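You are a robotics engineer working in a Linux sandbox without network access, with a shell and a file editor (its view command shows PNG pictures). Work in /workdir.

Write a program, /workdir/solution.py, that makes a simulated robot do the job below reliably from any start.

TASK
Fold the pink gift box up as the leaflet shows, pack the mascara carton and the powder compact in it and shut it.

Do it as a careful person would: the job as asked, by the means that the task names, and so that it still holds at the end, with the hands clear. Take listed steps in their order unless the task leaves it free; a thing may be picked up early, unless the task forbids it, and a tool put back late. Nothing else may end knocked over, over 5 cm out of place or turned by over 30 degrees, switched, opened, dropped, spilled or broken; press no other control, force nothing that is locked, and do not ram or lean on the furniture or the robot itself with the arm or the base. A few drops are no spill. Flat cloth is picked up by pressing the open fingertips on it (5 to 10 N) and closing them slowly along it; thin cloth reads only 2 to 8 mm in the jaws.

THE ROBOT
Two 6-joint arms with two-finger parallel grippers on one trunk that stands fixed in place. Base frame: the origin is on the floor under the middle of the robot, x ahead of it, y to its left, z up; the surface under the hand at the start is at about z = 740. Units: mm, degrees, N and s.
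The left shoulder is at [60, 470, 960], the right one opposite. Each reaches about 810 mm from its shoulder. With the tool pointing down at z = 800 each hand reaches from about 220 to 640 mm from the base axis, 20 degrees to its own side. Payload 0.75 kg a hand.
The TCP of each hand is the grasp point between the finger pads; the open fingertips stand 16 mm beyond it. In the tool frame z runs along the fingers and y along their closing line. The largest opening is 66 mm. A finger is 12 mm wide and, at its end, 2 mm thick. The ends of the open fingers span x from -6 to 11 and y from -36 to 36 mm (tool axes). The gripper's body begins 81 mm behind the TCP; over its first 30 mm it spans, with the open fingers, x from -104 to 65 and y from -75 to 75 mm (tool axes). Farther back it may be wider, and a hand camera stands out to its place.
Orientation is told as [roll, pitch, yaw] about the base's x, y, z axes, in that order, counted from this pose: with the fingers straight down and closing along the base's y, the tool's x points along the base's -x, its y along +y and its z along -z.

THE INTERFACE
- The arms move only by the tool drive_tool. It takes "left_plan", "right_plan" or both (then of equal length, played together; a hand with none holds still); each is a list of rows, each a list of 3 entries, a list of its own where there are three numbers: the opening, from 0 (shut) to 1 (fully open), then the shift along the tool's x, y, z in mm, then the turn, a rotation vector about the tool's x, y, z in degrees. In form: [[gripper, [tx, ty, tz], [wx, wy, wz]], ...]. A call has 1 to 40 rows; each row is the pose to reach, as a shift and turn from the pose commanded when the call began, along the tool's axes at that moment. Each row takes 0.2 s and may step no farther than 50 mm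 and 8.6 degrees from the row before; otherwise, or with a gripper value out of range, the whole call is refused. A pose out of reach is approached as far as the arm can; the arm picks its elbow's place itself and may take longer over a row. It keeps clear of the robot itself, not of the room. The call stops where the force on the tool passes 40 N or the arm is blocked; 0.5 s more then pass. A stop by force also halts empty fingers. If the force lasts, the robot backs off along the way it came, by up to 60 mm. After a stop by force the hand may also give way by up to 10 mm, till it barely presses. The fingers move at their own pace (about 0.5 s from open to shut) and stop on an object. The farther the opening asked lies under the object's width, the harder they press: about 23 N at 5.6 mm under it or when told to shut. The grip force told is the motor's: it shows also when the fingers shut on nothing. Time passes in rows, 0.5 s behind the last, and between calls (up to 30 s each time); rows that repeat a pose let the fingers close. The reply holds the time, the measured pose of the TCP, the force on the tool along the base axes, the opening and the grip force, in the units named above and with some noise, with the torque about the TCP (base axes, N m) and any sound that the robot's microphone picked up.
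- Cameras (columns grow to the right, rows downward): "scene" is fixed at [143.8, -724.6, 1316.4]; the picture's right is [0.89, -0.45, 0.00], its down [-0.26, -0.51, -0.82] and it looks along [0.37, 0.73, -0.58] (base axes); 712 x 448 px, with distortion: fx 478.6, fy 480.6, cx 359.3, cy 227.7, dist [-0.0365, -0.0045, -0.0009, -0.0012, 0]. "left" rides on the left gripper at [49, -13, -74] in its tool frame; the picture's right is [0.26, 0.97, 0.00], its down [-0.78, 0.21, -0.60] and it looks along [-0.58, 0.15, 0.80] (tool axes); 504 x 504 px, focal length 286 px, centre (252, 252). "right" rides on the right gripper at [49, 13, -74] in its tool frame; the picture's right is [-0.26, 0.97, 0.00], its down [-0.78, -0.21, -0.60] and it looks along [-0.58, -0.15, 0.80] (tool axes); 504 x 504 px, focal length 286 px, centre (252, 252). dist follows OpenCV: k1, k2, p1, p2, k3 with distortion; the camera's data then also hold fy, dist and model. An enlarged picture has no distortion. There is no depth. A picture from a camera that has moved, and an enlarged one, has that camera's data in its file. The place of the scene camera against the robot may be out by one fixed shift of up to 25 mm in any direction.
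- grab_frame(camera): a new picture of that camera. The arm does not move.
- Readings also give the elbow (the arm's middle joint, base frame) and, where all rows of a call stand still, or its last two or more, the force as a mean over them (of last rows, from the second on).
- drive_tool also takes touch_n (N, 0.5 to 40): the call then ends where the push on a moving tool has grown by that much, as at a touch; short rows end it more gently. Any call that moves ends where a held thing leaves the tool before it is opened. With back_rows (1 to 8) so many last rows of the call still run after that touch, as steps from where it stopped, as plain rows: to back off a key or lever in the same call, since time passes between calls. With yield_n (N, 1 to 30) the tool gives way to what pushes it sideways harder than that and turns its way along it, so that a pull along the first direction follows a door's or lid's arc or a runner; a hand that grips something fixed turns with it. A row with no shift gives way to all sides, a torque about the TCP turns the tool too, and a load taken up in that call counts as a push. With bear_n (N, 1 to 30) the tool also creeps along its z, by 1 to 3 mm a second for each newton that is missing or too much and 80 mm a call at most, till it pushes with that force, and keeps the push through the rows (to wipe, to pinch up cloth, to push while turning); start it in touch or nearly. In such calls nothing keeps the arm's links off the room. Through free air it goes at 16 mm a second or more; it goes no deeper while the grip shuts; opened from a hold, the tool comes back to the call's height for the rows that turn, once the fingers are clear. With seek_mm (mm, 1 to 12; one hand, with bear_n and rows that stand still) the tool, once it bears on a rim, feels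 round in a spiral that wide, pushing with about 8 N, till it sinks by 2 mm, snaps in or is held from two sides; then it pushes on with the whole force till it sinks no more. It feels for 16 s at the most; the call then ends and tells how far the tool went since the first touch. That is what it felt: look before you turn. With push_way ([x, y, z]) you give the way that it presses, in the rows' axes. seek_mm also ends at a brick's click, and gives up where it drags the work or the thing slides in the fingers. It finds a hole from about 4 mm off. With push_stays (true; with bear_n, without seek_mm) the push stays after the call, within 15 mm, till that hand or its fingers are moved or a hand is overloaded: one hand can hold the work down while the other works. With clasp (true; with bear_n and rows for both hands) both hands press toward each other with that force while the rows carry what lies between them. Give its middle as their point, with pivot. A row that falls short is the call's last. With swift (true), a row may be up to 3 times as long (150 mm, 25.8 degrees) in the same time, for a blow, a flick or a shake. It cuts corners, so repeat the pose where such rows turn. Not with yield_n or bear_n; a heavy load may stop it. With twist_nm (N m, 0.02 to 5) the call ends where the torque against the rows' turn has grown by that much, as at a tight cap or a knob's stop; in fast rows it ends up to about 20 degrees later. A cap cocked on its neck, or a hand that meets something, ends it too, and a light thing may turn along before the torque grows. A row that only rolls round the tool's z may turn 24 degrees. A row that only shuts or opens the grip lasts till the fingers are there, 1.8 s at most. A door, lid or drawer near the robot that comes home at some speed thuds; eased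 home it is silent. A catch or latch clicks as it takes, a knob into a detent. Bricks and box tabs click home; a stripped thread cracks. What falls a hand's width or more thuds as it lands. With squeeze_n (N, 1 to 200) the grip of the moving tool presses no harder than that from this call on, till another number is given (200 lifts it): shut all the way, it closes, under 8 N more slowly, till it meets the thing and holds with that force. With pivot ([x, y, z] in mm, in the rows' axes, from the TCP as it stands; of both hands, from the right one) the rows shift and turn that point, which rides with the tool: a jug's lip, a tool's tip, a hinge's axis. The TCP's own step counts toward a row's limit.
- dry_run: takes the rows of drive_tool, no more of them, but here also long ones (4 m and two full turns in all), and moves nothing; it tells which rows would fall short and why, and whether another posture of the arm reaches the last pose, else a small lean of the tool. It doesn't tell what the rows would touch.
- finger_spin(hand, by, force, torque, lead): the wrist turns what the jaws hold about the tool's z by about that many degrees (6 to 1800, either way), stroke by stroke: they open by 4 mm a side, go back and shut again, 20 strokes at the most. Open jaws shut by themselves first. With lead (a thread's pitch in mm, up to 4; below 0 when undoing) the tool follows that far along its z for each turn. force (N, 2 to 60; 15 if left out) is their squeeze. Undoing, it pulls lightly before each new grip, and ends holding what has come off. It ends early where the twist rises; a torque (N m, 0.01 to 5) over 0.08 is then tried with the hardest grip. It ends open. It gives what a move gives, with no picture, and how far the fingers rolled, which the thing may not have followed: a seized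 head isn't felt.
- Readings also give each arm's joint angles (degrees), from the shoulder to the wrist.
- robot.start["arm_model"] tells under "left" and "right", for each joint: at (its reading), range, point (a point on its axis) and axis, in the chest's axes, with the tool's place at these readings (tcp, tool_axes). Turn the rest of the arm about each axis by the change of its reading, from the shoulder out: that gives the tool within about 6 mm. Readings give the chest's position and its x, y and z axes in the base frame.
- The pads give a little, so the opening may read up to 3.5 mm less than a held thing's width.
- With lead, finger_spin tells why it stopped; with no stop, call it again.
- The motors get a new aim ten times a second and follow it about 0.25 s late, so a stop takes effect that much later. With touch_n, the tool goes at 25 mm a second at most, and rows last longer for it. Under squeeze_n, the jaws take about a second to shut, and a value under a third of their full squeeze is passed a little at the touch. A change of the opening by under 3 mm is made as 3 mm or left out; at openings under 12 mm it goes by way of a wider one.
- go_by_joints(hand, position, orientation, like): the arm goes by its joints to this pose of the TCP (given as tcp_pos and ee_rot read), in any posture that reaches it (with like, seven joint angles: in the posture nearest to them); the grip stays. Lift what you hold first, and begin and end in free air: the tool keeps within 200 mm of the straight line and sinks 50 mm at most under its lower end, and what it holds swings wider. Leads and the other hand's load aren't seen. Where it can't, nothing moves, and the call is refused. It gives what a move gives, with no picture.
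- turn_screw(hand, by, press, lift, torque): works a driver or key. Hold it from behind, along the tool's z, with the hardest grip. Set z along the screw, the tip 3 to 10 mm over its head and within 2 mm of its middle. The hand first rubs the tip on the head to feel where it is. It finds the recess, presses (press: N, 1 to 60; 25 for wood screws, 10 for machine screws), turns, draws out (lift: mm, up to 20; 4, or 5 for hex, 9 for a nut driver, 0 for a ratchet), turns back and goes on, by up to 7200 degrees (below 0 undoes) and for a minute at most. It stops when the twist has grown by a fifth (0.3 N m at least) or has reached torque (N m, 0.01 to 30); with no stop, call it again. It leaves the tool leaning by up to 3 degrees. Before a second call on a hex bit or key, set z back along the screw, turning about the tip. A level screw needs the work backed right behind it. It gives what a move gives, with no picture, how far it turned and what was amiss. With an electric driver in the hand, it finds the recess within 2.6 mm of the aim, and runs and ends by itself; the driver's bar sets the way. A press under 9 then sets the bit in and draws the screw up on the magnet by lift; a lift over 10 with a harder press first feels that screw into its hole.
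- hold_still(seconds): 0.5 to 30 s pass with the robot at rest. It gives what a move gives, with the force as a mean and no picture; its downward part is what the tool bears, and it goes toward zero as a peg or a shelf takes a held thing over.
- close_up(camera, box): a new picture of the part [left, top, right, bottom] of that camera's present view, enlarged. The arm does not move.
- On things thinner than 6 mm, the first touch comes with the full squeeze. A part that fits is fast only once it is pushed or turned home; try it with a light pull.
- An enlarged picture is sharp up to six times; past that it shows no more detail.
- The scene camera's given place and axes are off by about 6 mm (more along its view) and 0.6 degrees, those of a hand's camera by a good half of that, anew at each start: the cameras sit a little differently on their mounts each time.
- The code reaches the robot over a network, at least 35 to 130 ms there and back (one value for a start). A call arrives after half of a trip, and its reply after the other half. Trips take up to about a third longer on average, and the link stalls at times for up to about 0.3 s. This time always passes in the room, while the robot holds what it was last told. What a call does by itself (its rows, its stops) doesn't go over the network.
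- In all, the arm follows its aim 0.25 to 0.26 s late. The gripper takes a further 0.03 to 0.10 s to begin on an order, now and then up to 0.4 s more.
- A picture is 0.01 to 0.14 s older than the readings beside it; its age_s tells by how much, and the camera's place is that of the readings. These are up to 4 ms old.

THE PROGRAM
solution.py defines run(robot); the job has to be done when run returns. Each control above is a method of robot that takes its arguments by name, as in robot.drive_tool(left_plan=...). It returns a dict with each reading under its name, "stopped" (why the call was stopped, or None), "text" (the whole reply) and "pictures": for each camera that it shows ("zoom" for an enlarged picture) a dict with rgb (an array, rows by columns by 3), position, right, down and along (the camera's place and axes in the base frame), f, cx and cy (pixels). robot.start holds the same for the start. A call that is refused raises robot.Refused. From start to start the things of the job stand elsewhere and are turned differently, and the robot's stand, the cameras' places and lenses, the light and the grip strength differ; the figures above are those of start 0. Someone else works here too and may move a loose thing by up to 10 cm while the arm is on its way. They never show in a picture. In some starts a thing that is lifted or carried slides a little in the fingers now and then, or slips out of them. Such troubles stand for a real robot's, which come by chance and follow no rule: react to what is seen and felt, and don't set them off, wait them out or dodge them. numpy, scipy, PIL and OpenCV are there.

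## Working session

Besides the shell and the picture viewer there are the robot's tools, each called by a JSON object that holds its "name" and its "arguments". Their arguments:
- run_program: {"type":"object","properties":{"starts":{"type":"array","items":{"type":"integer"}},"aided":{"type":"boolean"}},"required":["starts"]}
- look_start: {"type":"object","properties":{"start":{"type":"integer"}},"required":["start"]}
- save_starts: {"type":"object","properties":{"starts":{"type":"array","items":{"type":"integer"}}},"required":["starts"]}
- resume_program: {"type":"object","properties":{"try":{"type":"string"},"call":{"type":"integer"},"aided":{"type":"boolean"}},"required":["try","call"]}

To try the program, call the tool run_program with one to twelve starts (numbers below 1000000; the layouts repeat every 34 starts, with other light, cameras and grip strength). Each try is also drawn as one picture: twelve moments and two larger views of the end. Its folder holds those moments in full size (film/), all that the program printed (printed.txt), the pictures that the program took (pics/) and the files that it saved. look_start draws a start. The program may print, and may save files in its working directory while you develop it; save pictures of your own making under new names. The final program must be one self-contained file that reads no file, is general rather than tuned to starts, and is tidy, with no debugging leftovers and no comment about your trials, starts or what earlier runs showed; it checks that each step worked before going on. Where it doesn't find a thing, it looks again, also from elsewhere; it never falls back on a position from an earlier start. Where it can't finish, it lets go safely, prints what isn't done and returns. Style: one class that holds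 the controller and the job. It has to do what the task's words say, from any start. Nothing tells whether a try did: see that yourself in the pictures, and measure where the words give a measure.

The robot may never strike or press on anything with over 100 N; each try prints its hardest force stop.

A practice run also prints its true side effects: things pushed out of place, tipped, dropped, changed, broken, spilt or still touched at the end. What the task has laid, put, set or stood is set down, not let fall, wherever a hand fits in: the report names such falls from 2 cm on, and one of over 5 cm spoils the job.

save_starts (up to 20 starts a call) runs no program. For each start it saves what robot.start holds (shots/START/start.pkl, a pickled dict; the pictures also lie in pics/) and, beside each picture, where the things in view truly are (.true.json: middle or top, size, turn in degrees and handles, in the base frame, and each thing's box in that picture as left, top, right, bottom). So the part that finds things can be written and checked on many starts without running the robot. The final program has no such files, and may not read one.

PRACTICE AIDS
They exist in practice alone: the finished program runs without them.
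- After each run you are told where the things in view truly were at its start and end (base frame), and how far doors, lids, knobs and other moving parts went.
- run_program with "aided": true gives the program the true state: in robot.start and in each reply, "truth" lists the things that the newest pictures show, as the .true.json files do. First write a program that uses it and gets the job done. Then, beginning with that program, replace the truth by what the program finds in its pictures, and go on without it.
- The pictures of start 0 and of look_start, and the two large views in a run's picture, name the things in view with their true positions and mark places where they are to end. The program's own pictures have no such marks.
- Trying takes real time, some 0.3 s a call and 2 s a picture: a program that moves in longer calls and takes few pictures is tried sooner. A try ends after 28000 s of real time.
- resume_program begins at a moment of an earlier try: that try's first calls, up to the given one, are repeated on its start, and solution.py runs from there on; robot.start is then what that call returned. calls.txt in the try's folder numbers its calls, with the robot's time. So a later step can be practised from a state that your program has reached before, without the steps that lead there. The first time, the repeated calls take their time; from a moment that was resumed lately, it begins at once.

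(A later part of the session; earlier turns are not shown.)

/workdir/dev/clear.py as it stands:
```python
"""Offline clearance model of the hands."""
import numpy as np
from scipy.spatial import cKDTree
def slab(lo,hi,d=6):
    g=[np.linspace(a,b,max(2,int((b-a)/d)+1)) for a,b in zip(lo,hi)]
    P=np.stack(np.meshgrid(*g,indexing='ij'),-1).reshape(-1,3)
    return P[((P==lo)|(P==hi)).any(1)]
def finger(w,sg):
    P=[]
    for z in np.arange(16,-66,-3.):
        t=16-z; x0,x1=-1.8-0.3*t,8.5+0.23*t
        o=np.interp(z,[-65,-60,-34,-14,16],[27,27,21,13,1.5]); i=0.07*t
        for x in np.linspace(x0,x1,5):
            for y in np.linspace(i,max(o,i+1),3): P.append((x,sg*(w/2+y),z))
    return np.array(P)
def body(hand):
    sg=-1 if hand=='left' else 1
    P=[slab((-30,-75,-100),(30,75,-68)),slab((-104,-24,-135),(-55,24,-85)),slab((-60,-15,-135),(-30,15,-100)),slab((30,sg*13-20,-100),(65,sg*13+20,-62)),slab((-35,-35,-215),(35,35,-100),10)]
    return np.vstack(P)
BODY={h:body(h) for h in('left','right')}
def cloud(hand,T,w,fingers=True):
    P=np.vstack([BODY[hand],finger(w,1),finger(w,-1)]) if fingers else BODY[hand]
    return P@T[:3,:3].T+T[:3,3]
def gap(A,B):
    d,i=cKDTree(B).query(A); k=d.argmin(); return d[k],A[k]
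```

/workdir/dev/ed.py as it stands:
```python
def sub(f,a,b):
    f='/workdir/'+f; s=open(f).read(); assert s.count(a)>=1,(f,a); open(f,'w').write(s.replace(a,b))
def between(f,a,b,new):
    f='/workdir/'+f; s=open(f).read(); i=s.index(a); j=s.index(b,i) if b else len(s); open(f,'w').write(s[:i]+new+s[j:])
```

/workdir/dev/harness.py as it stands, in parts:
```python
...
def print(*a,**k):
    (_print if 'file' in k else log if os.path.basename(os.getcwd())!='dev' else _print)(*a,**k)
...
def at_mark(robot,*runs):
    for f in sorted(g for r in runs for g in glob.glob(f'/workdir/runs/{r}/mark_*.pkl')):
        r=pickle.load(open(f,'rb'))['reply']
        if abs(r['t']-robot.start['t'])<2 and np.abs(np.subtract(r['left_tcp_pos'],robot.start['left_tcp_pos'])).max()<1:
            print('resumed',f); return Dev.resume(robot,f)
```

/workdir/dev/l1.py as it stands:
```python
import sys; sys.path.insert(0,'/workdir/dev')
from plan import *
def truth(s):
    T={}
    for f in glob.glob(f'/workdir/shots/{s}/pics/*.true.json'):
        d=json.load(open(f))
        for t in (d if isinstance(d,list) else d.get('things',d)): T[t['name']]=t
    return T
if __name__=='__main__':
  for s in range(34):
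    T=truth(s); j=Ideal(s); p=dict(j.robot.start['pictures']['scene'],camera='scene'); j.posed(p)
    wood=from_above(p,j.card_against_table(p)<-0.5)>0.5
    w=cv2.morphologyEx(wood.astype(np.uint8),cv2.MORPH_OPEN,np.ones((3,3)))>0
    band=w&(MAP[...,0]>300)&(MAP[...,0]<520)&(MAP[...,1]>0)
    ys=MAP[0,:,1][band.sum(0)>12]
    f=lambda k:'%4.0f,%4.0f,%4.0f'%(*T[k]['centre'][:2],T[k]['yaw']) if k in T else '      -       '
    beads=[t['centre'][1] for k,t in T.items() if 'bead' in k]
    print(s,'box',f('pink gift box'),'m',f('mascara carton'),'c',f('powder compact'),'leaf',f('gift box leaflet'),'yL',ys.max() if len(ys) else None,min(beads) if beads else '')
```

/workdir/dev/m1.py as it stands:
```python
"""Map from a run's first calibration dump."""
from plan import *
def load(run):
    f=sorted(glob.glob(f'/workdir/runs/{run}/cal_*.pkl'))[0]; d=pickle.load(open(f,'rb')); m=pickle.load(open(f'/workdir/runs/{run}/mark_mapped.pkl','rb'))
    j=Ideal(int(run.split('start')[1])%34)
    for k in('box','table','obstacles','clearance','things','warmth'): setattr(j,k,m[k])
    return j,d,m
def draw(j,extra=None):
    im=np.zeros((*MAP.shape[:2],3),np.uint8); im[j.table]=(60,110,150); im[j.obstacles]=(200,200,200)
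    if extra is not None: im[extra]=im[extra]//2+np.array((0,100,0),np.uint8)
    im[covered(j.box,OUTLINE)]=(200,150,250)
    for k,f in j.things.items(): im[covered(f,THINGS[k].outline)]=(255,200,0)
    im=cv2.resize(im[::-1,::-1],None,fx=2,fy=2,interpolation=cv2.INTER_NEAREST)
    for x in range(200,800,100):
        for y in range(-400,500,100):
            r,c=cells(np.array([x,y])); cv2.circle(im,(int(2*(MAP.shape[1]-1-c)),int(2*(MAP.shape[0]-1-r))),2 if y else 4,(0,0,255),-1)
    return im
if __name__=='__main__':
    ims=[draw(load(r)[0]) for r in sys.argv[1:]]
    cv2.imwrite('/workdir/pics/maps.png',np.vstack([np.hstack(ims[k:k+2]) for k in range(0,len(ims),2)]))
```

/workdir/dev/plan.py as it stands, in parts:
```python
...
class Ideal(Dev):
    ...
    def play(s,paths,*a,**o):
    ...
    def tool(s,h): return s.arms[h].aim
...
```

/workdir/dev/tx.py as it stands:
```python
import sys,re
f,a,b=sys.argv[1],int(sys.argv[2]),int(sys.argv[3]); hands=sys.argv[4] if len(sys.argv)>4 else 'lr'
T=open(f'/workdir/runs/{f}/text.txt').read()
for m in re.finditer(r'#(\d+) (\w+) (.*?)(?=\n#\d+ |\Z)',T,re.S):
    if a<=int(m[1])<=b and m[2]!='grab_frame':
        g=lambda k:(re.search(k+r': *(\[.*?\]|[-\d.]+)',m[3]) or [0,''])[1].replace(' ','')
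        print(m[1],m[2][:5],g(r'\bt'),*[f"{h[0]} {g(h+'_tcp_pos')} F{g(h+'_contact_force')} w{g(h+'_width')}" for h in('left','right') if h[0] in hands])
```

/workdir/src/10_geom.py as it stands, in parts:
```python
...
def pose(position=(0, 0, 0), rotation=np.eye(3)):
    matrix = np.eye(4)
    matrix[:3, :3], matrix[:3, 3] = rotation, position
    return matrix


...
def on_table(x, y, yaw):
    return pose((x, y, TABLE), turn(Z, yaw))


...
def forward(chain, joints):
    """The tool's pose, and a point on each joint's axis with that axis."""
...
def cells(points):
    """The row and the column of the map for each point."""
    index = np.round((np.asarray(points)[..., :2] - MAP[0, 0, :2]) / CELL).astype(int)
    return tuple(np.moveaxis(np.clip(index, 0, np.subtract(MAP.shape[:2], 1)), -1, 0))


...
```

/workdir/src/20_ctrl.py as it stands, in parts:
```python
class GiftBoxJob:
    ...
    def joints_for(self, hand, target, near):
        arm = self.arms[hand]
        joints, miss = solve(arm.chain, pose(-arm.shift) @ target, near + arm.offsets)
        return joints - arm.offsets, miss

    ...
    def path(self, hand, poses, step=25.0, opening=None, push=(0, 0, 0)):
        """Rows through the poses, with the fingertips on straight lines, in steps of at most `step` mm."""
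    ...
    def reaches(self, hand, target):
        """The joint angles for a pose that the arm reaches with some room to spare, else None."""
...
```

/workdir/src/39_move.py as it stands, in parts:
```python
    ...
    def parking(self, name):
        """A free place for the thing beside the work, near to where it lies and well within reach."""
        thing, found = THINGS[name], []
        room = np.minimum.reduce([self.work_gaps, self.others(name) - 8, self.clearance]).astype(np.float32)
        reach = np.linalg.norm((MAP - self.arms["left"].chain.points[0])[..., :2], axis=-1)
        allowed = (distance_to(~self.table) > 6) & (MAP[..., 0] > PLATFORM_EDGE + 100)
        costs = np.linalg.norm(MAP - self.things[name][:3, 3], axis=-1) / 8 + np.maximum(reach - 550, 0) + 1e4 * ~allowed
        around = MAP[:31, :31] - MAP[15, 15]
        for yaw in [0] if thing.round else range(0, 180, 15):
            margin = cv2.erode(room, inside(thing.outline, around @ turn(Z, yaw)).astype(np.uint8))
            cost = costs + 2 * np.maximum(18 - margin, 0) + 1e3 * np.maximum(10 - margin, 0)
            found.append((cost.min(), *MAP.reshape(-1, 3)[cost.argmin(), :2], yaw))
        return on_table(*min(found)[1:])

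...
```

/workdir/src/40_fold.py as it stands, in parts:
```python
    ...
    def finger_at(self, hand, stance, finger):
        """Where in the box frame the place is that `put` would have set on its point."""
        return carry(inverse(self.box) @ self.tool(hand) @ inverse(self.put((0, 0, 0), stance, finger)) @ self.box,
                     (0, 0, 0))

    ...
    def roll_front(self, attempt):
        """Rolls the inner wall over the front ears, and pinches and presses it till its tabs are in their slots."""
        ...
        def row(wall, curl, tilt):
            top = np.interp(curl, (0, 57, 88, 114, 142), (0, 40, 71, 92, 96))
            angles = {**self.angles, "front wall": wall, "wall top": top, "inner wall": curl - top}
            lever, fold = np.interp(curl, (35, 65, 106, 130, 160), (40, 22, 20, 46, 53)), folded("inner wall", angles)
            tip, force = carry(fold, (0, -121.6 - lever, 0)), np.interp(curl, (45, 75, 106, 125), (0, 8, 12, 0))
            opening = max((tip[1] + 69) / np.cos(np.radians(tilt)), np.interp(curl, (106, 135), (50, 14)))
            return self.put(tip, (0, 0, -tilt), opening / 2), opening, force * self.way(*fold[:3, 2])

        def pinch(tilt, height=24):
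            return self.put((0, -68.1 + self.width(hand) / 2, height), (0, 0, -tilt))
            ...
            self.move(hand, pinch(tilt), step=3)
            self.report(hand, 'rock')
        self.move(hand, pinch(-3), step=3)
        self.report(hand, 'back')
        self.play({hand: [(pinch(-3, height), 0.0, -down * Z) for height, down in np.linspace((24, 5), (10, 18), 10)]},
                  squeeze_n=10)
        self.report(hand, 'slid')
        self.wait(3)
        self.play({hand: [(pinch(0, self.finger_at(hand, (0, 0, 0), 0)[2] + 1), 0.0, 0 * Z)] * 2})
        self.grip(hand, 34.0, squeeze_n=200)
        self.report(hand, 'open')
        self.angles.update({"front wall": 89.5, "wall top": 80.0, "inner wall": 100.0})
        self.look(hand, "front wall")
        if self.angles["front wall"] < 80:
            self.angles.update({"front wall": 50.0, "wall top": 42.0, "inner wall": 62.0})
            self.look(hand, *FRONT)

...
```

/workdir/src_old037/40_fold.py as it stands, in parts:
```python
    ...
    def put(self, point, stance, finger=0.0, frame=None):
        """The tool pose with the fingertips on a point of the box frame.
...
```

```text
truly, at the start (base frame, mm): pink gift box middle [445.0, -58.0, 741.0], turned 158.0 degrees; mascara carton middle [600.0, 162.0, 749.0], turned -52.0 degrees; pink gift box inside top [445.0, -60.0, 743.0], turned 158.0 degrees; powder compact middle [361.0, 198.0, 749.0], turned -68.0 degrees; pink gift box right back ear middle [309.0, -103.0, 741.0], turned to 0.0 degrees (shut 90.0, open 0.0); pink gift box right side middle [344.0, -17.0, 741.0], turned to -0.0 degrees (shut 90.0, open 0.0); pink gift box back wall middle [410.0, -146.0, 741.0], turned to -0.0 degrees (shut 90.0, open 0.0); pink gift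 box right lid wing middle [285.0, -194.0, 741.0], turned to 0.0 degrees (shut 90.0, open 0.0); pink gift box right front ear middle [379.0, 68.0, 741.0], turned to -0.0 degrees (shut 90.0, open 0.0); gold flat bead middle [456.0, 360.0, 750.0], turned -90.0 degrees; pink gift box lid middle [376.0, -228.0, 741.0], turned to -0.0 degrees (shut 90.0, open 0.0); yellow square bead middle [506.0, 360.0, 752.0], turned -90.0 degrees; pink gift box inner wall middle [504.0, 86.0, 741.0], turned to -0.0 degrees (shut 90.0, open 0.0); pink gift box front wall middle [481.0, 29.0, 741.0], turned to -0.0 degrees (shut 90.0, open 0.0); teal round bead middle [456.0, 410.0, 753.0], turned -90.0 degrees; pink gift box wall top middle [492.0, 58.0, 741.0], turned to -0.0 degrees (shut 90.0, open 0.0)
truly, at the end (base frame, mm): pink gift box middle [387.0, -2.0, 741.0], turned -179.0 degrees; gold flat bead middle [456.0, 360.0, 750.0], turned -90.0 degrees; pink gift box wall top middle [387.0, 62.0, 796.0], turned to 91.3 degrees (shut 90.0, open 0.0); teal round bead middle [456.0, 410.0, 753.0], turned -90.0 degrees; pink gift box back wall middle [388.0, -69.0, 769.0], turned to 87.8 degrees (shut 90.0, open 0.0); pink gift box front wall middle [387.0, 65.0, 769.0], turned to 89.5 degrees (shut 90.0, open 0.0); yellow square bead middle [506.0, 360.0, 752.0], turned -90.0 degrees; pink gift box inner wall middle [387.0, 58.0, 769.0], turned to 87.9 degrees (shut 90.0, open 0.0); pink gift box lid flap middle [387.0, 54.0, 771.0], turned to 86.5 degrees (shut 90.0, open 0.0); white round bead middle [506.0, 410.0, 753.0], turned -90.0 degrees; pink gift box lid middle [387.0, -9.0, 795.0], turned to 93.3 degrees (shut 90.0, open 0.0); pink gift box right lid wing middle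 [312.0, -7.0, 775.0], turned to 95.4 degrees (shut 90.0, open 0.0); teal bottle cap middle [431.0, -515.0, 758.0], turned -90.0 degrees; pink gift box right side middle [306.0, -3.0, 769.0], turned to 91.3 degrees (shut 90.0, open 0.0); pink square bead middle [556.0, 360.0, 752.0], turned -90.0 degrees; charm ring middle [556.0, 410.0, 762.0], turned -90.0 degrees
truly, parts that move: pink gift box right back ear turns from 90 (shut) to 0 (open) degrees: 0 at the start, -70 to 149.2 on the way, 89.5 at the end; pink gift box right side turns from 90 (shut) to 0 (open) degrees: -0 at the start, -0 to 158.4 on the way, 91.3 at the end; pink gift box back wall turns from 90 (shut) to 0 (open) degrees: -0 at the start, -0.8 to 90.5 on the way, 87.8 at the end; pink gift box right lid wing turns from 90 (shut) to 0 (open) degrees: 0 at the start, 0 to 162 on the way, 95.4 at the end; pink gift box right front ear turns from 90 (shut) to 0 (open) degrees: -0 at the start, -70 to 149.2 on the way, 89.6 at the end; pink gift box lid turns from 90 (shut) to 0 (open) degrees: -0 at the start, -0.2 to 93.3 on the way, 93.3 at the end; pink gift box inner wall turns from 90 (shut) to 0 (open) degrees: -0 at the start, -0.1 to 108.3 on the way, 87.9 at the end; pink gift box front wall turns from 90 (shut) to 0 (open) degrees: -0 at the start, -0 to 90.4 on the way, 89.5 at the end
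DONE 1130.2 {'nbe': 90, 'ns': 91, 'bw': 88, 'nw': 95, 'nfe': 90, 'lid': 93, 'iw': 88, 'fw': 98, 'wt': 91, 'fbe': 90, 'fs': 90, 'flap': 86, 'ffe': 90}

start 80: the program ran to its end; ended at 1356 s after 706 calls; force stops 1, the hardest at 40 N; side effects: none; picture: runs/058_start80/film.png
truly, at the start (base frame, mm): pink gift box middle [432.0, -116.0, 741.0], turned -14.0 degrees; mascara carton middle [589.0, 249.0, 749.0], turned -123.0 degrees; pink gift box inside top [432.0, -115.0, 743.0], turned -14.0 degrees; powder compact middle [307.0, 116.0, 749.0], turned 120.0 degrees; pink gift box left side middle [326.0, -90.0, 741.0], turned to -0.0 degrees (shut 90.0, open 0.0); pink gift box lid flap middle [496.0, 143.0, 741.0], turned to 0.0 degrees (shut 90.0, open 0.0); pink gift box left lid wing middle [382.0, 88.0, 741.0], turned to 0.0 degrees (shut 90.0, open 0.0); pink gift box left front ear middle [303.0, -180.0, 741.0], turned to -0.0 degrees (shut 90.0, open 0.0); gold flat bead middle [406.0, 410.0, 750.0], turned -90.0 degrees; yellow square bead middle [456.0, 410.0, 752.0], turned -90.0 degrees; pink gift box left back ear middle [348.0, 0.0, 741.0], turned to 0.0 degrees (shut 90.0, open 0.0); pink gift box lid middle [476.0, 61.0, 741.0], turned to -0.0 degrees (shut 90.0, open 0.0); pink square bead middle [506.0, 410.0, 752.0], turned -90.0 degrees; teal round bead middle [406.0, 460.0, 753.0], turned -90.0 degrees; pink gift box front wall middle [409.0, -208.0, 741.0], turned to -0.0 degrees (shut 90.0, open 0.0); white round bead middle [456.0, 460.0, 753.0], turned -90.0 degrees
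truly, at the end (base frame, mm): pink gift box inside top [394.0, 1.0, 743.0], turned 180.0 degrees; gold flat bead middle [406.0, 410.0, 750.0], turned -90.0 degrees; pink gift box wall top middle [394.0, 66.0, 796.0], turned to 90.5 degrees (shut 90.0, open 0.0); teal bottle cap middle [381.0, -465.0, 758.0], turned -90.0 degrees; yellow square bead middle [456.0, 410.0, 752.0], turned -90.0 degrees; teal round bead middle [406.0, 460.0, 753.0], turned -90.0 degrees; pink gift box front wall middle [394.0, 70.0, 769.0], turned to 89.5 degrees (shut 90.0, open 0.0); pink gift box back wall middle [394.0, -65.0, 769.0], turned to 87.8 degrees (shut 90.0, open 0.0); pink gift box inner wall middle [394.0, 62.0, 769.0], turned to 88.7 degrees (shut 90.0, open 0.0); pink gift box lid flap middle [394.0, 58.0, 770.0], turned to 85.9 degrees (shut 90.0, open 0.0); purple bottle cap middle [446.0, -465.0, 758.0], turned -90.0 degrees; white round bead middle [456.0, 460.0, 753.0], turned -90.0 degrees; pink square bead middle [506.0, 410.0, 752.0], turned -90.0 degrees; pink gift box lid middle [394.0, -4.0, 795.0], turned to 93.9 degrees (shut 90.0, open 0.0); purple perfume bottle middle [381.0, -535.0, 771.0], turned -90.0 degrees; pink gift box right lid wing middle [319.0, -2.0, 774.0], turned to 95.1 degrees (shut 90.0, open 0.0)
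truly, parts that move: pink gift box left side turns from 90 (shut) to 0 (open) degrees: -0 at the start, -0 to 158.6 on the way, 91.2 at the end; pink gift box lid flap turns from 90 (shut) to 0 (open) degrees: 0 at the start, 0 to 106.9 on the way, 85.9 at the end; pink gift box left lid wing turns from 90 (shut) to 0 (open) degrees: 0 at the start, 0 to 167.2 on the way, 98.9 at the end; pink gift box left front ear turns from 90 (shut) to 0 (open) degrees: -0 at the start, -70.3 to 153.3 on the way, 89.6 at the end; pink gift box left back ear turns from 90 (shut) to 0 (open) degrees: 0 at the start, -70.2 to 152.8 on the way, 89.5 at the end; pink gift box lid turns from 90 (shut) to 0 (open) degrees: -0 at the start, -0.1 to 93.9 on the way, 93.9 at the end; pink gift box front wall turns from 90 (shut) to 0 (open) degrees: -0 at the start, -0 to 90.4 on the way, 89.5 at the end; pink gift box wall top turns from 90 (shut) to 0 (open) degrees: -0 at the start, -0 to 97.6 on the way, 90.5 at the end
DONE 1355.6 {'fs': 91, 'flap': 86, 'fw': 90, 'ffe': 90, 'fbe': 90, 'lid': 94, 'wt': 90, 'iw': 89, 'nfe': 90, 'bw': 88, 'nw': 95, 'nbe': 90, 'ns': 91}
```

```bash
cd /workdir; sed -n '/mark fold_ears/,$p' runs/058_start94/log.txt | cut -c1-170 | head -50; echo ======; grep -n "near\|mascara\|powder\|carton\|compact" runs/058_start75/log.txt | cut -c1-170; echo =====; grep -B3 -A3 "STOP.*limit" runs/058_start76/log.txt runs/058_start80/log.txt -h | cut -c1-170
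```

```text
== mark fold_ears call 281 t 539.5 real 629
    edge 5 -0.1 [3.2 2.  0.4]
    full [2.6 2.5 0.7]
    top [1.1 2.1 0.4]
289 l lifted tip -1,-158,48 err -1,0,0 F -6,6,-3 w 66 | wt=20 box 386,-38,179 d=-1,2,-0.4 
294 l wall up tip -1,-32,105 err -1,-0,2 F 5,-7,3 w 50 | fw=68 iw=10 wt=55 box 386,-38,179 d=-1,2,-0.4 
301 see l fw~45 wt~18  | fw=36 iw=1 wt=30 box 386,-38,179 d=-0,2,0.0 
== mark wall call 301 t 590.3 real 699
304 l square tip -78,-31,34 err 0,-1,0 F 10,-9,1 w 50 | fs=92 box 386,-38,179 d=-0,2,0.0 
309 l square tip 79,-30,34 err 1,0,0 F -5,8,-4 w 50 | ns=92 box 386,-38,179 d=-0,2,0.0 
315 l over tip 2,-73,47 err 2,-2,2 F 6,-6,21 w 51 | ffe=91 fw=65 iw=14 nfe=90 wt=95 box 386,-38,179 d=-0,2,0.0 
STOP 317 stopped in row 9 (left hand): the force on the tool passed its limit at 40 N (the readings are from after the stop); the commanded pose is now the measured one
the inner wall's tabs aren't in their slots: stopped in row 9 (left hand): the force on the tool passed its limit at 40 N (the readings are from after the stop); the comm
334 see r fw~72 wt~14 iw~0  | ffe=89 fw=43 iw=7 nfe=88 wt=52 box 387,-40,178 d=-3,2,-0.6 
336 confirm 0.06 [0.6 2. ] -0.4
341 l square tip -79,-31,34 err -0,-1,0 F 9,-10,1 w 50 |  box 386,-41,178 d=-2,3,-0.6 
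346 l square tip 79,-30,34 err -0,0,1 F -5,8,-3 w 50 |  box 386,-41,178 d=-2,3,-0.6 
352 l over tip -0,-81,47 err -0,-10,3 F 8,-13,27 w 52 | fw=38 iw=12 wt=107 box 387,-42,178 d=-3,4,-0.6 
STOP 354 stopped in row 3 (left hand): the force on the tool passed its limit at 48 N (the readings are from after the stop); the commanded pose is now the measured one
the inner wall's tabs aren't in their slots: stopped in row 3 (left hand): the force on the tool passed its limit at 48 N (the readings are from after the stop); the comm
371 see r fw~78 wt~6 iw~0  | fw=43 iw=8 wt=61 box 387,-44,177 d=-2,0,-0.8 
373 confirm 0.06 [1.3 0. ] -0.2
378 l square tip -79,-31,34 err -1,-1,0 F 10,-8,1 w 50 | fw=41 box 386,-45,177 d=-1,1,-0.8 
383 l square tip 78,-30,34 err -1,-0,0 F -5,7,-3 w 50 | wt=59 box 386,-45,177 d=-1,1,-0.8 
389 l over tip 2,-81,29 err 2,-11,-15 F -2,2,7 w 50 | fw=-0 iw=13 wt=123 box 386,-45,177 d=-1,1,-0.8 
391 l down tip -3,-56,18 err -3,-0,5 F 7,-11,4 w 26 | ffe=108 fs=86 fw=6 nfe=108 ns=86 wt=151 box 386,-45,177 d=-1,1,-0.8 
393 l pinch tip -0,-55,26 err -0,-0,2 F 1,-1,-4 w 0 | ffe=89 fs=85 fw=14 iw=7 nfe=88 ns=85 wt=84 box 386,-45,177 d=-1,1,-0.8 
395 l back tip -0,-68,26 err -0,0,2 F -8,10,-3 w 0 |  box 386,-45,177 d=-1,1,-0.8 
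397 l slid tip 4,-75,3 err 4,-7,-7 F 1,-1,21 w 0 | fw=-0 box 386,-45,177 d=-1,1,-0.8 
401 l open tip 0,-67,6 err 0,1,3 F -8,12,-3 w 34 | fw=9 wt=81 box 386,-45,177 d=-1,1,-0.8 
406 see l fw~13  | fw=12 iw=6 box 386,-45,177 d=0,0,-0.2 
409 see l fw~3 wt~41 iw~63 q0.03 |  box 386,-45,177 d=0,-1,-0.2 
413 l square tip -79,-31,34 err 0,-1,-0 F 11,-9,2 w 50 | ffe=88 fs=92 wt=80 box 385,-46,177 d=1,-0,-0.2 
418 l square tip 79,-30,34 err 0,-0,-0 F -5,7,-4 w 50 | ns=92 box 385,-46,177 d=1,-0,-0.2 
424 l over tip 5,-81,26 err 5,-11,-19 F -3,2,5 w 50 | ffe=89 fs=86 fw=-0 iw=11 ns=86 wt=133 box 386,-47,176 d=0,1,-1.2 
426 l down tip -3,-57,18 err -3,-1,5 F 5,-9,4 w 25 | ffe=108 fs=85 fw=6 iw=13 nfe=108 ns=85 wt=151 box 386,-47,176 d=0,1,-1.2 
428 l pinch tip -1,-56,26 err -1,-0,2 F 1,-1,-4 w 0 | ffe=89 fw=12 iw=8 nfe=88 wt=87 box 386,-47,176 d=0,1,-1.2 
430 l back tip -1,-69,26 err -1,-1,2 F -9,12,-3 w 0 |  box 386,-47,176 d=0,1,-1.2 
432 l slid tip 6,-74,2 err 6,-6,-8 F -2,2,22 w 0 | fw=-0 box 386,-46,176 d=0,-0,-1.2 
436 l open tip -1,-68,6 err -1,-0,3 F -2,3,-3 w 34 | fw=9 iw=6 wt=82 box 386,-47,176 d=0,1,-1.2 
441 see l fw~13  | fw=11 box 386,-46,176 d=1,-0,-0.8 
444 see l fw~3 wt~42 iw~63 q0.03 |  box 386,-46,176 d=1,-1,-0.8 
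Traceback (most recent call last):
  File "/workdir/dev/harness.py", line 86, in steps
    if first<=k<=last: s.work(st); s.mark(st.__name__)
                       ~~~~~~^^^^
  File "job", line 1668, in work
  File "job", line 1628, in fold_front
  File "job", line 1017, in insist
harness.GiftBoxJob.Stuck: the inner wall's tabs aren't in their slots
======
3:31 mascara l score 0.00 [   0. -720.] d [-569.8 -859.1] -40 z 749.0 tilt 0
4:31 mascara l score 0.00 [   0. -720.] d [-569.8 -859.1] -40 z 749.0 tilt 0
5:31 mascara l score 0.00 [   0. -720.] d [-569.8 -859.1] -40 z 749.0 tilt 0
6:31 mascara l score 0.00 [571. 140.] d [1.6 1.2] 2 z 749.0 tilt 0
7:31 mascara l score 0.00 [570. 139.] d [ 0.6 -0. ] 0 z 749.0 tilt 0
8:31 mascara l score 0.34 [575. 133.] d [ 5.4 -5.7] 4 z 749.0 tilt 0
9:31 mascara r score 0.00 [   0. -720.] d [-569.8 -859.1] -40 z 749.0 tilt 0
10:31 mascara r score 0.63 [572. 141.] d [2.2 1.4] -0 z 749.0 tilt 0
11:31 powder  l score 0.29 [411.  90.] d [-0.8 -3.1] 23 z 749.0 tilt 0
12:31 powder  l score 0.00 [   0. -720.] d [-411.8 -813.1] 23 z 749.0 tilt 0
13:31 powder  l score 0.00 [   0. -720.] d [-411.8 -813.1] 23 z 749.0 tilt 0
14:31 powder  l score 0.00 [   0. -720.] d [-411.8 -813.1] 23 z 749.0 tilt 0
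15:31 powder  l score 0.85 [412.  91.] d [ 0.2 -2.1] 23 z 749.0 tilt 0
17:33 powder  l score 0.91 [414.  92.] d [ 1.7 -0.6] 23 z 749.0 tilt 0
18:36 powder  l score 0.82 [414.  92.] d [ 1.7 -1.6] 23 z 749.0 tilt 0
19:near powder compact 0.82 [ 0. -1.] 0 (90, -22, 0)
20:48 powder  l score 0.89 [444. 211.] d [ 2.7 -2.1] 24 z 749.0 tilt 0
25:97 mascara l score 0.67 [572. 139.] d [1.2 0.2] 0 z 749.0 tilt 0
26:97 powder  l score 0.00 [   0. -720.] d [-442.4 -932.5] 24 z 749.0 tilt 0
27:97 powder  l score 0.00 [   0. -720.] d [-442.4 -932.5] 24 z 749.0 tilt 0
28:97 powder  l score 0.00 [   0. -720.] d [-442.4 -932.5] 24 z 749.0 tilt 0
29:97 powder  l score 0.00 [   0. -720.] d [-442.4 -932.5] 24 z 749.0 tilt 0
30:97 powder  l score 0.77 [442. 212.] d [ 0.1 -1. ] 24 z 749.0 tilt 0
107:421 mascara l score 0.84 [571. 135.] d [ 0.3 -3.3] 0 z 749.0 tilt 0
108:428 mascara l score 0.80 [669. 122.] d [ 2.6 -2.3] 0 z 749.0 tilt 0
110:433 mascara l score 0.86 [667. 121.] d [ 0.7 -3.9] 0 z 749.0 tilt 0
122:harness.GiftBoxJob.Stuck: the mascara carton is out of reach
=====
331 l back tip 2,-63,19 err 2,0,-5 F -10,16,-6 w 8 | iw=107 wt=74 box 381,-38,180 d=0,-0,0.0 tilt 1
SOUND 333 click, click
333 l slid tip 4,-65,3 err 4,-1,-7 F -1,4,18 w 9 | bw=0 iw=100 wt=80 box 380,-37,181 d=1,-1,1.0 
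STOP 336 stopped in row 2 (left hand): the force on the tool passed its limit at 40 N (the readings are from after the stop); the commanded pose is now the measured one
the inner wall's tabs aren't in their slots: stopped in row 2 (left hand): the force on the tool passed its limit at 40 N (the readings are from after the stop); the comm
353 see r fw~88 wt~47 iw~0  | iw=99 box 379,-37,181 d=-0,-1,0.2 
== mark rolled call 353 t 664.5 real 833
--
SOUND 436 click, click
436 l back tip 3,-63,22 err 3,0,-2 F 7,-8,1 w 8 | bw=2 fw=90 iw=100 wt=80 box 384,-37,183 d=4,-1,1.0 tilt 2
438 l slid tip 5,-65,2 err 5,-1,-8 F 0,4,18 w 9 | bw=0 box 384,-36,183 d=4,-2,1.0 
STOP 441 stopped in row 2 (left hand): the force on the tool passed its limit at 40 N (the readings are from after the stop); the commanded pose is now the measured one
the inner wall's tabs aren't in their slots: stopped in row 2 (left hand): the force on the tool passed its limit at 40 N (the readings are from after the stop); the comm
458 see r fw~90 wt~69 iw~0  | iw=99 box 383,-37,183 d=0,0,0.0 
== mark rolled call 458 t 870.9 real 1074
```

```bash
cd /workdir; python3 dev/tx.py 058_start76 329 337; python3 dev/tx.py 058_start80 436 442; grep -h "wall up\|see l fw.*wt\| over tip.*fw=" runs/058_start*/log.txt | cut -c1-120 | grep -v "iw~" | awk '{$1="";print}' | sed 's/box.*//' | head -36
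```

```text
329 drive 630.3 l [384.3,24.2,778.3] F[-8.7,12.2,1.8] w9.0 r [388.9,-100.2,760.5] F[-0.8,-0.7,9.9] w0.0
331 drive 631.1 l [383.7,25.3,776.5] F[10.2,-16.4,-6.4] w8.5 r [388.7,-100.1,760.3] F[-0.5,-1.3,10.5] w0.0
333 drive 634.2 l [381.8,27.2,760.2] F[0.5,-4.1,18.5] w9.0 r [387.7,-99.3,760.3] F[-2.1,-0.1,5.2] w0.0
335 hold_ 637.9 l [381.8,27.2,760.2] F[0.1,-4.1,18.7] w9.0 r [387.7,-99.3,760.3] F[-2.2,-0.4,3.4] w0.0
336 drive 638.7 l [381.8,27.2,760.2] F[-0.4,1.7,6.2] w8.8 r [387.6,-99.4,760.2] F[-1.5,0.0,2.3] w0.0
337 drive 640.5 l [382.1,28.4,760.6] F[0.6,1.2,1.9] w20.6 r [387.6,-99.4,760.2] F[-1.8,-1.0,4.1] w0.0
436 drive 838.1 l [385.1,21.7,779.4] F[-7.4,8.1,1.2] w8.5 r [398.0,-101.3,763.5] F[-2.9,-1.0,13.4] w0.0
438 drive 840.7 l [382.9,23.3,759.9] F[0.0,-4.2,18.1] w9.0 r [397.8,-101.4,763.2] F[-2.0,0.7,7.5] w0.0
440 hold_ 844.4 l [382.9,23.3,759.9] F[1.1,-3.3,19.0] w9.0 r [397.8,-101.4,763.2] F[-2.6,0.9,6.1] w0.0
441 drive 845.4 l [382.9,23.4,760.3] F[0.8,-1.7,5.4] w9.0 r [397.8,-101.5,763.3] F[-2.4,-2.9,3.4] w0.0
442 drive 846.8 l [383.9,24.0,760.8] F[1.4,-1.3,4.0] w20.5 r [397.9,-101.5,763.3] F[-1.2,-2.3,3.3] w0.0
 l wall up tip -1,-32,105 err -1,0,1 F 5,-8,3 w 49 | fw=77 iw=11 wt=43 
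 see l fw~45 wt~20 | fw=42 iw=4 
 l over tip 1,-71,47 err 1,-0,2 F 6,-3,20 w 51 | ffe=90 fw=85 iw=16 nfe=90 wt=81 
 r over tip -11,212,19 err 1,0,-2 F -2,-2,3 w 66 | fw=166 
 l wall up tip -1,-33,105 err -1,-1,1 F 7,-8,3 w 50 | fw=84 iw=8 wt=28 
 see l fw~45 wt~21 | fw=46 iw=3 
 l over tip 0,-71,47 err 0,-1,2 F -0,1,21 w 51 | ffe=90 fw=87 iw=12 nfe=90 wt=81 
 r over tip -8,212,18 err 3,1,-2 F -4,-1,3 w 66 | fw=167 
 r over tip -2,50,66 err -2,-1,5 F 4,5,5 w 51 | bw=90 fw=90 lid=53 wt=91 
 l wall up tip -1,-31,107 err -1,0,3 F 6,-7,1 w 50 | fw=82 iw=7 wt=36 
 see l fw~48 wt~18 | fw=44 iw=1 
 l over tip 2,-72,47 err 2,-1,2 F 2,-1,24 w 52 | ffe=90 fw=87 iw=12 nfe=90 wt=82 
 r over tip -9,212,18 err 3,1,-2 F -3,-0,3 w 66 | fw=167 
 l wall up tip 0,-32,104 err 0,-0,0 F 5,-6,3 w 50 | fw=87 iw=7 nfe=89 wt=25 
 see l fw~48 wt~17 | fw=47 iw=2 nfe=88 
 l over tip 1,-71,47 err 1,-1,2 F 5,-3,19 w 51 | ffe=90 fw=85 iw=13 nfe=90 wt=82 
 r over tip -10,212,19 err 2,0,-1 F -4,-0,3 w 66 | fw=165 
 l wall up tip -1,-32,106 err -1,-1,3 F 5,-7,3 w 50 | fw=77 iw=8 wt=42 
 see l fw~45 wt~21 | fw=42 iw=1 
 l over tip 1,-71,47 err 1,-1,3 F 4,-1,21 w 51 | ffe=90 fw=84 iw=14 nfe=90 wt=82 
 r over tip -11,212,18 err 1,1,-2 F -2,-1,4 w 66 | fw=166 
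 l wall up tip -1,-32,107 err -1,0,3 F 6,-6,4 w 50 | fw=76 iw=12 wt=42 
 see l fw~45 wt~20 | fw=41 iw=5 
 l over tip 2,-71,48 err 2,-1,3 F 4,-1,20 w 51 | ffe=90 fw=84 iw=15 nfe=90 wt=82 
 r over tip -11,212,20 err 1,0,-0 F -4,-1,2 w 66 | fw=163 
 l wall up tip -1,-32,106 err -1,-0,3 F 4,-7,3 w 50 | fw=83 iw=7 wt=34 
 see l fw~45 wt~21 | fw=45 iw=1 
 l over tip 1,-71,48 err 1,-1,3 F 3,-1,21 w 51 | ffe=90 fw=85 iw=13 nfe=90 wt=82 
 r over tip -12,212,20 err -0,1,-0 F -5,-3,4 w 66 | fw=162 
 l wall up tip -0,-33,105 err -0,-1,1 F 7,-8,3 w 50 | fw=84 iw=8 wt=29 
 see l fw~48 wt~18 | fw=46 iw=2 
 l over tip 1,-70,47 err 1,0,3 F 3,-2,19 w 51 | ffe=90 fw=86 iw=13 wt=82 
 r over tip -12,212,19 err -0,1,-1 F -3,-2,4 w 66 | fw=165 
 r over tip -4,52,66 err -4,0,5 F 4,6,5 w 51 | bw=90 fw=90 lid=51 nbe=90 
 l wall up tip 1,-32,105 err 1,-0,1 F 6,-8,3 w 50 | fw=82 iw=7 wt=35 
 see l fw~48 wt~18 | fw=45 iw=1 
```

```bash
cd /workdir/dev; cat plan.py; cat l2.py
```

```text
"""Offline: plays the job's rows on an ideal robot and reports reach and clearances."""
import sys; sys.path.insert(0,'/workdir/dev')
from harness import *
import clear
class Ideal(Dev):
    def __init__(s,start=31,box=(410,0,180)):
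        st=pickle.load(open(f'/workdir/shots/{start}/start.pkl','rb'))
        class R:
            start=st; n=0; truth={}
            def __getattr__(r,a): return lambda **k: st
        GiftBoxJob.__init__(s,R())
        s.box=on_table(*box); s.worst={}; s.rows=0
        for h in HANDS:
            a=s.arms[h]; a.joints=s.joints_for(h,s.rest(h),a.chain.at)[0]; a.aim=s.rest(h); a.adrift=False
    def low(s,k,v,info=''):
        if v<s.worst.get(k,(1e9,))[0]: s.worst[k]=(v,info)
    def play(s,paths,*a,**o):
        for k in range(max(len(p) for p in paths.values())):
            s.rows+=1
            for h,p in paths.items():
                t,w,f=p[min(k,len(p)-1)]; a=s.arms[h]
                q,miss=s.joints_for(h,t,a.joints); s.low('jstep',15-np.abs(q-a.joints).max(),h[0]); a.joints,a.aim,a.opening,a.push=q,t,w,np.array(f)
                _,P,_=forward(a.chain,q)
                s.low('reach',598-np.linalg.norm(P[4]-P[1])-miss,h[0]); r=np.minimum(q-a.chain.range[:,0],a.chain.range[:,1]-q); s.low('range',r.min(),h[0]+str(r.argmin()+1)); s.low('j5',abs(q[4]),h[0])
            if k%2: continue
            C={h:clear.cloud(h,s.arms[h].aim,s.arms[h].opening) for h in HANDS}
            d,p=clear.gap(C['left'],C['right']); s.low('hands',d,np.round(carry(inverse(s.box),p)))
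            for h in paths:
                c=C[h]; s.low('platform',np.linalg.norm(np.c_[np.maximum(c[:,0]-170,0),np.maximum(c[:,2]-833,0)],axis=1).min(),h[0]+str(np.round(carry(inverse(s.box)@s.arms[h].aim,TIP)).astype(int))+str(q.round()))
                if s.clearance is not None:
                    z=c[:,2]-TABLE; m=((z<70)&(c[:,1]<0))|((z<250)&(c[:,0]>520))
                    if m.any(): r=s.clearance[cells(c[m]-np.outer(0.33*z[m]*(c[m,0]>520),X))]; s.low('obst',r.min(),h[0]+str(np.round(c[m][r.argmin()]).astype(int)))
    LIM=dict(jstep=0,reach=12,range=8,j5=12,hands=30,platform=45,obst=20)
    def report(s,hand,txt):
        t=' '.join(f'{k}={v[0]:.0f}{v[1]}' for k,v in s.worst.items() if v[0]<s.LIM[k]); s.worst={}
        if t or txt.startswith('=='): print(txt,t)
    def say(s,*a,**k): pass
    def note(s,*a): pass
    def mark(s,n): s.report(None,f'== {n} {s.rows}')
    def shoot(s,c): return None
    def see(s,p,panels=(),**k): s.report(None,'see '+' '.join(panels)); return 0
    def learn(s,h): pass
    def find_thing(s,n,p=()): s.report(None,n)
    def spot_thing(s,n,p): return s.things[n],1
    def width(s,h): return 36 if sys._getframe(1).f_code.co_name in('pick','deliver','set_down') else 8
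    def error(s,h,part=TIP): return np.zeros(3)
    def tool(s,h): return s.arms[h].aim
    def wait(s,t): s.rows+=5*t
    def anchor(s,h): pass
    def settle(s,*a): pass
def mapped(run):
    import c3
    j,shots=c3.load(run); j.box,j.arms,j.warmth=pickle.load(open(f'/workdir/runs/{run}/cal2.pkl','rb')); j.dump=lambda *a,**k:0
    for p in shots: p['opening']=66
    from c1 import truth
    T=truth(int(run.split('start')[1])); j.find_thing=lambda n,p:j.things.update({n:on_table(*T[n]['centre'][:2],T[n]['yaw']+90)})
    j.map_table([j.posed(p) for p in shots[3:15]])
    i=Ideal(int(run.split('start')[1]))
    for k in('box','table','obstacles','clearance','things'): setattr(i,k,getattr(j,k))
    return i
from l1 import *
import m1,harness
YL={0:320,1:200,2:264,3:260,4:215,5:264,6:308,8:272,9:270,10:316,11:320,13:215,14:312,16:212,17:366,18:268,19:260,20:312,21:215,24:308,25:366,27:264,28:212,29:308,30:212,31:316,32:308,33:264}
import builtins
for s in range(34):
    T=truth(s); run=glob.glob(f'/workdir/runs/050_start{s}')
    if run:
        j,_,_=m1.load(f'050_start{s}'); yl=MAP[j.table][:,1].max(); j.obstacles&=np.abs(MAP[...,1]-yl-15)>=30
    else:
        j=Ideal(s); b=T['pink gift box']; j.box=on_table(*b['centre'][:2],b['yaw']); j.table=(MAP[...,0]>190)&(MAP[...,1]<YL[s])
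        j.obstacles=(MAP[...,1]>YL[s]+45)|((MAP[...,0]>max(560,b['centre'][0]+170))&(MAP[...,1]<40)&(MAP[...,1]>-380))
        j.things={n:on_table(*T[n]['centre'][:2],T[n]['yaw']+90) for n in THINGS}
    j.clearance=distance_to(j.obstacles)-distance_to(~j.obstacles); out=[]
    j.report=lambda *a:0
    di=j.draw_in
    def draw_in(n): p=j.parking(n); di(n); sh=(p-j.things[n])[:3,3]; j.things[n]=pose(sh*min(1,70/np.linalg.norm(sh)))@j.things[n]; out.append('DRAW %s %s'%(n[0],j.things[n][:2,3].round()))
    j.draw_in=draw_in
    dl=j.deliver
    def deliver(n,t): dl(n,t); out.append('%s>%s,%.0f'%(n[0],j.things[n][:2,3].round(),heading(j.things[n])))
    j.deliver=deliver; pk=j.pick
    def pick(n,st): out.append(str(st[:2])); return pk(n,st)
    j.pick=pick; harness.print=lambda *a,**k:0
    try:
        j.clear_the_way(j.clear_place(SIDES_AT,176)); out.append('|')
        j.box=j.clear_place(WINGS_AT,158); j.angles['front wall']=90
        for n in THINGS: j.pack(n)
    except Exception as e: out.append('FAIL '+repr(e))
    builtins.print(s,' '.join(out),' '.join(f'{k}={v[0]:.0f}' for k,v in j.worst.items() if v[0]<dict(j.LIM,reach=3,obst=8)[k]))
```

```bash
cd /workdir; awk '/^#335/,/^#337/' runs/058_start76/text.txt | grep -v "chest\|elbow\|allow" | cut -c1-160; for r in 81 88 90 83; do n=$(grep " l slid" runs/058_start$r/log.txt | cut -d' ' -f1); python3 dev/tx.py 058_start$r $n $((n+4)); done
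```

```text
#335 hold_still t: 637.9
left_tcp_pos: [381.8, 27.2, 760.2]
left_ee_rot: [3.3, 1.3, -1.5]
left_contact_force: [0.1, -4.1, 18.7]
left_mean force: [0.9, -4.0, 17.86]
left_torque: [-0.1, 0.08, 0.06]
left_width: 9.0
left_gripper_force: 8.4
left_joint angles: [54.4, 56.5, 0.0, 56.4, -1.0, 70.6, 53.1]
right_tcp_pos: [387.7, -99.3, 760.3]
right_ee_rot: [-1.7, 39.0, -92.0]
right_contact_force: [-2.2, -0.4, 3.4]
right_mean force: [-1.2, -0.42, 4.9]
right_torque: [0.0, -0.01, -0.05]
right_width: 0.0
right_gripper_force: 16.1
right_joint angles: [36.6, 38.5, 0.0, 105.3, 72.5, 32.4, 65.5]
#336 drive_tool t: 638.7
left_tcp_pos: [381.8, 27.2, 760.2]
left_ee_rot: [3.1, 1.2, -1.6]
left_contact_force: [-0.4, 1.7, 6.2]
left_torque: [-0.31, -0.2, 0.0]
left_width: 8.8
left_gripper_force: 8.4
left_joint angles: [54.3, 56.2, 0.0, 56.9, -1.0, 70.1, 53.0]
right_tcp_pos: [387.6, -99.4, 760.2]
right_ee_rot: [-2.1, 38.9, -92.5]
right_contact_force: [-1.5, 0.0, 2.3]
right_torque: [-0.01, -0.17, -0.13]
right_width: 0.0
right_gripper_force: 17.3
right_joint angles: [36.6, 38.5, 0.0, 105.3, 72.4, 32.4, 66.0]
stops so far: 1, the hardest at 40 N
stopped in row 2 (left hand): the force on the tool passed its limit at 40 N (the readings are from after the stop); the commanded pose is now the measured one
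#337 drive_tool t: 640.5
319 drive 622.8 l [384.5,19.8,759.7] F[3.2,-5.9,18.4] w8.9 r [382.9,-92.5,757.4] F[0.4,-1.1,6.1] w0.0
321 hold_ 626.4 l [384.5,19.8,759.7] F[4.3,-7.0,18.9] w8.9 r [382.9,-92.5,757.4] F[-1.1,-1.3,5.9] w0.0
322 drive 627.4 l [386.4,20.2,759.3] F[3.7,-8.5,0.7] w8.9 r [383.2,-92.8,757.3] F[-0.9,-2.9,8.6] w0.0
323 drive 628.7 l [390.4,22.4,759.6] F[4.4,-6.2,-3.3] w34.0 r [383.2,-92.8,757.3] F[-2.2,-3.3,10.0] w0.0
308 drive 593.7 l [382.0,30.8,761.6] F[-3.0,0.3,18.8] w9.7 r [389.7,-97.8,762.7] F[1.7,2.7,4.3] w0.0
310 hold_ 597.5 l [381.8,30.9,760.8] F[-2.4,1.4,17.9] w9.0 r [389.7,-97.8,762.7] F[2.4,2.1,2.7] w0.0
311 drive 598.5 l [382.9,31.0,760.0] F[5.0,-8.3,-0.3] w8.8 r [390.1,-98.2,762.6] F[1.5,0.8,5.1] w0.0
312 drive 599.9 l [385.7,32.3,760.0] F[5.0,-7.4,-2.5] w33.8 r [390.1,-98.2,762.6] F[1.5,0.3,4.9] w0.0
284 drive 583.0 l [387.5,24.7,771.8] F[-7.6,10.2,24.7] w8.8 r [385.9,-97.3,756.1] F[-1.3,-0.1,5.0] w0.0
286 hold_ 586.7 l [387.7,24.8,770.6] F[-6.9,8.1,24.2] w8.5 r [385.9,-97.3,756.1] F[-1.7,0.2,5.3] w0.0
287 drive 587.8 l [387.3,25.3,770.3] F[10.0,-14.7,-5.9] w8.5 r [385.8,-97.0,756.3] F[-2.8,-0.6,8.1] w0.0
288 drive 589.2 l [388.7,25.2,774.7] F[8.9,-11.8,-3.4] w33.7 r [385.8,-97.0,756.2] F[-2.2,-1.3,8.0] w0.0
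368 drive 684.1 l [388.6,29.0,757.8] F[2.3,-4.0,18.2] w9.4 r [384.0,-96.9,756.9] F[0.9,2.1,3.3] w0.0
370 hold_ 687.8 l [388.6,29.0,757.8] F[1.9,-2.2,19.4] w9.1 r [384.0,-96.9,756.9] F[1.7,1.4,3.9] w0.0
371 drive 688.7 l [389.4,28.9,757.2] F[3.4,-6.2,-2.9] w8.8 r [384.4,-97.4,756.8] F[0.3,0.7,6.7] w0.0
372 drive 690.1 l [391.1,29.4,757.0] F[7.7,-11.1,-3.6] w33.8 r [384.4,-97.4,756.8] F[1.6,1.3,6.0] w0.0
```

```bash
cd /workdir; python3 - <<'E'
import sys; sys.path.insert(0,'dev')
from ed import *
sub('src/40_fold.py','np.interp(curl, (106, 135), (50, 14)))','np.interp(curl, (70, 100), (50, 14)))')
sub('src/40_fold.py','''        self.play({hand: [(pinch(0, self.finger_at(hand, (0, 0, 0), 0)[2] + 1), 0.0, 0 * Z)] * 2})
''','''        self.play({hand: [(self.tool(hand), 0.0, -down * Z) for down in (12, 9, 6, 3, 0)]}, ease=0.2)
''')
E
cat > solution.py <<'E'
import sys; sys.path.insert(0,'/workdir/dev')
from harness import *
def run(robot):
    j=at_mark(robot,'051_start13','058_start94','052_start26')
    try: j.roll_front(0)
    except j.Halted as e: print(e)
E
cat > dev/r1.py <<'E'
from plan import *
import builtins
d=pickle.load(open('/workdir/runs/058_start75/mark_fold_lid_flaps.pkl','rb'))
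j=Ideal(7); j.__dict__.update({k:v for k,v in d.items() if k in('box','table','obstacles','clearance','things','angles','work_gaps','arms')})
n='mascara carton'; j.things[n]=on_table(669,122,30)
print(j.parking(n)[:2,3], j.clearance[cells(j.things[n][:3,3])])
top=pose(15*Z)@j.things[n]
for lean in(-17,-34,-42,34,42):
    out=[]
    for f in range(0,360,30):
        t=j.put((0,0,3),(f,lean,0),frame=top); q,miss=j.joints_for('left',t,j.arms['left'].joints); P=forward(j.arms['left'].chain,q)[1]
        if miss<5: out.append((f,round(np.linalg.norm(P[4]-P[1])),q.round().astype(int).tolist(),j.reaches('left',t) is not None,j.reaches('left',pose(105*Z)@t) is not None))
    print(lean,out)
print(j.arms['left'].chain.range.T, j.arms['left'].chain.points, j.arms['left'].chain.tool[:3,3])
E
cd dev; python3 r1.py
```

```text
[532. 188.] 16.0
-17 []
-34 []
-42 [(270, 581, [22, 67, 44, 38, 39, 120], False, True)]
34 [(120, 584, [30, 66, 42, 0, 37, 1], True, True)]
42 [(90, 585, [23, 68, 42, 37, 41, -58], False, True), (120, 561, [30, 61, 55, 0, 21, 1], True, True), (150, 584, [37, 68, 42, -38, 40, 61], False, True)]
[[-175. -104.    2. -175. -105. -175.]
 [ 175.   70.  178.  175.  126.  175.]] [[  60.   470.   911.9]
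 [  60.   470.   960. ]
 [ 162.   334.9 1214.7]
 [ 282.4  175.5 1226. ]
 [ 342.5   95.9 1231.6]
 [ 341.5   97.2 1126.9]] [ 340.7   98.4 1031.9]
```

{"name": "resume_program", "arguments": {"try": "058_start94", "call": 301, "aided": true}}

```text
start 94: the program ran to its end; ended at 627 s after 16 calls; force stops 1, the hardest at 40 N; side effects: giftbox is still touched; giftbox front is still touched; giftbox inner is still touched; picture: runs/059_start94/film.png
truly, at the start (base frame, mm): pink gift box middle [402.0, -263.0, 741.0], turned 160.0 degrees; mascara carton middle [445.0, 82.0, 749.0], turned 180.0 degrees; pink gift box inside top [401.0, -264.0, 743.0], turned 160.0 degrees; powder compact middle [297.0, 9.0, 749.0], turned 60.0 degrees; pink gift box left back ear middle [473.0, -387.0, 741.0], turned to 0.0 degrees (shut 90.0, open 0.0); pink gift box left lid wing middle [431.0, -471.0, 741.0], turned to 0.0 degrees (shut 90.0, open 0.0); pink gift box back wall middle [370.0, -352.0, 741.0], turned to -0.0 degrees (shut 90.0, open 0.0); pink gift box lid middle [340.0, -435.0, 741.0], turned to -0.0 degrees (shut 90.0, open 0.0); pink gift box left side middle [505.0, -300.0, 741.0], turned to -0.0 degrees (shut 90.0, open 0.0); pink gift box lid flap middle [312.0, -515.0, 741.0], turned to 0.0 degrees (shut 90.0, open 0.0); pink bottle cap middle [461.0, -615.0, 758.0], turned -90.0 degrees; gift box leaflet middle [706.0, -289.0, 873.0], turned -74.0 degrees; purple bottle cap middle [396.0, -615.0, 758.0], turned -90.0 degrees; pink gift box right back ear middle [268.0, -313.0, 741.0], turned to 0.0 degrees (shut 90.0, open 0.0); pink gift box right lid wing middle [247.0, -405.0, 741.0], turned to 0.0 degrees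 (shut 90.0, open 0.0); pink gift box left front ear middle [536.0, -212.0, 741.0], turned to -0.0 degrees (shut 90.0, open 0.0)
truly, at the end (base frame, mm): pink gift box middle [387.0, -39.0, 741.0], turned 178.0 degrees; mascara carton middle [513.0, 155.0, 749.0], turned 180.0 degrees; pink gift box inside top [387.0, -41.0, 743.0], turned 178.0 degrees; powder compact middle [585.0, 162.0, 749.0], turned -59.0 degrees; pink gift box wall top middle [389.0, 34.0, 796.0], turned to 90.7 degrees (shut 90.0, open 0.0); pink gift box inner wall middle [388.0, 4.0, 795.0], turned to 13.7 degrees (shut 90.0, open 0.0); pink gift box back wall middle [384.0, -133.0, 742.0], turned to 0.0 degrees (shut 90.0, open 0.0); pink gift box front wall middle [389.0, 33.0, 769.0], turned to 79.6 degrees (shut 90.0, open 0.0); pink gift box left back ear middle [436.0, -105.0, 768.0], turned to 88.2 degrees (shut 90.0, open 0.0); pink gift box right back ear middle [333.0, -101.0, 768.0], turned to 87.9 degrees (shut 90.0, open 0.0); pink gift box right front ear middle [338.0, 26.0, 768.0], turned to 89.3 degrees (shut 90.0, open 0.0); pink gift box left side middle [467.0, -42.0, 769.0], turned to 91.8 degrees (shut 90.0, open 0.0); pink gift box right side middle [306.0, -36.0, 769.0], turned to 91.8 degrees (shut 90.0, open 0.0); pink gift box lid middle [381.0, -222.0, 742.0], turned to -0.0 degrees (shut 90.0, open 0.0); pink gift box left lid wing middle [478.0, -228.0, 742.0], turned to 0.0 degrees (shut 90.0, open 0.0); pink gift box right lid wing middle [283.0, -222.0, 742.0], turned to 0.1 degrees (shut 90.0, open 0.0)
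truly, parts that move: pink gift box left back ear turns from 90 (shut) to 0 (open) degrees: 0 at the start, -70.6 to 150.6 on the way, 88.2 at the end; pink gift box left lid wing turns from 90 (shut) to 0 (open) degrees: 0 at the start, 0 to 0.1 on the way, 0 at the end; pink gift box back wall turns from 90 (shut) to 0 (open) degrees: -0 at the start, -0 to -0 on the way, 0 at the end; pink gift box lid turns from 90 (shut) to 0 (open) degrees: -0 at the start, -0 to -0 on the way, -0 at the end; pink gift box left side turns from 90 (shut) to 0 (open) degrees: -0 at the start, -0 to 158.7 on the way, 91.8 at the end; pink gift box lid flap turns from 90 (shut) to 0 (open) degrees: 0 at the start, 0 to 0.1 on the way, 0.1 at the end; pink gift box right back ear turns from 90 (shut) to 0 (open) degrees: 0 at the start, -66.1 to 150 on the way, 87.9 at the end; pink gift box right lid wing turns from 90 (shut) to 0 (open) degrees: 0 at the start, 0 to 0.1 on the way, 0.1 at the end
```

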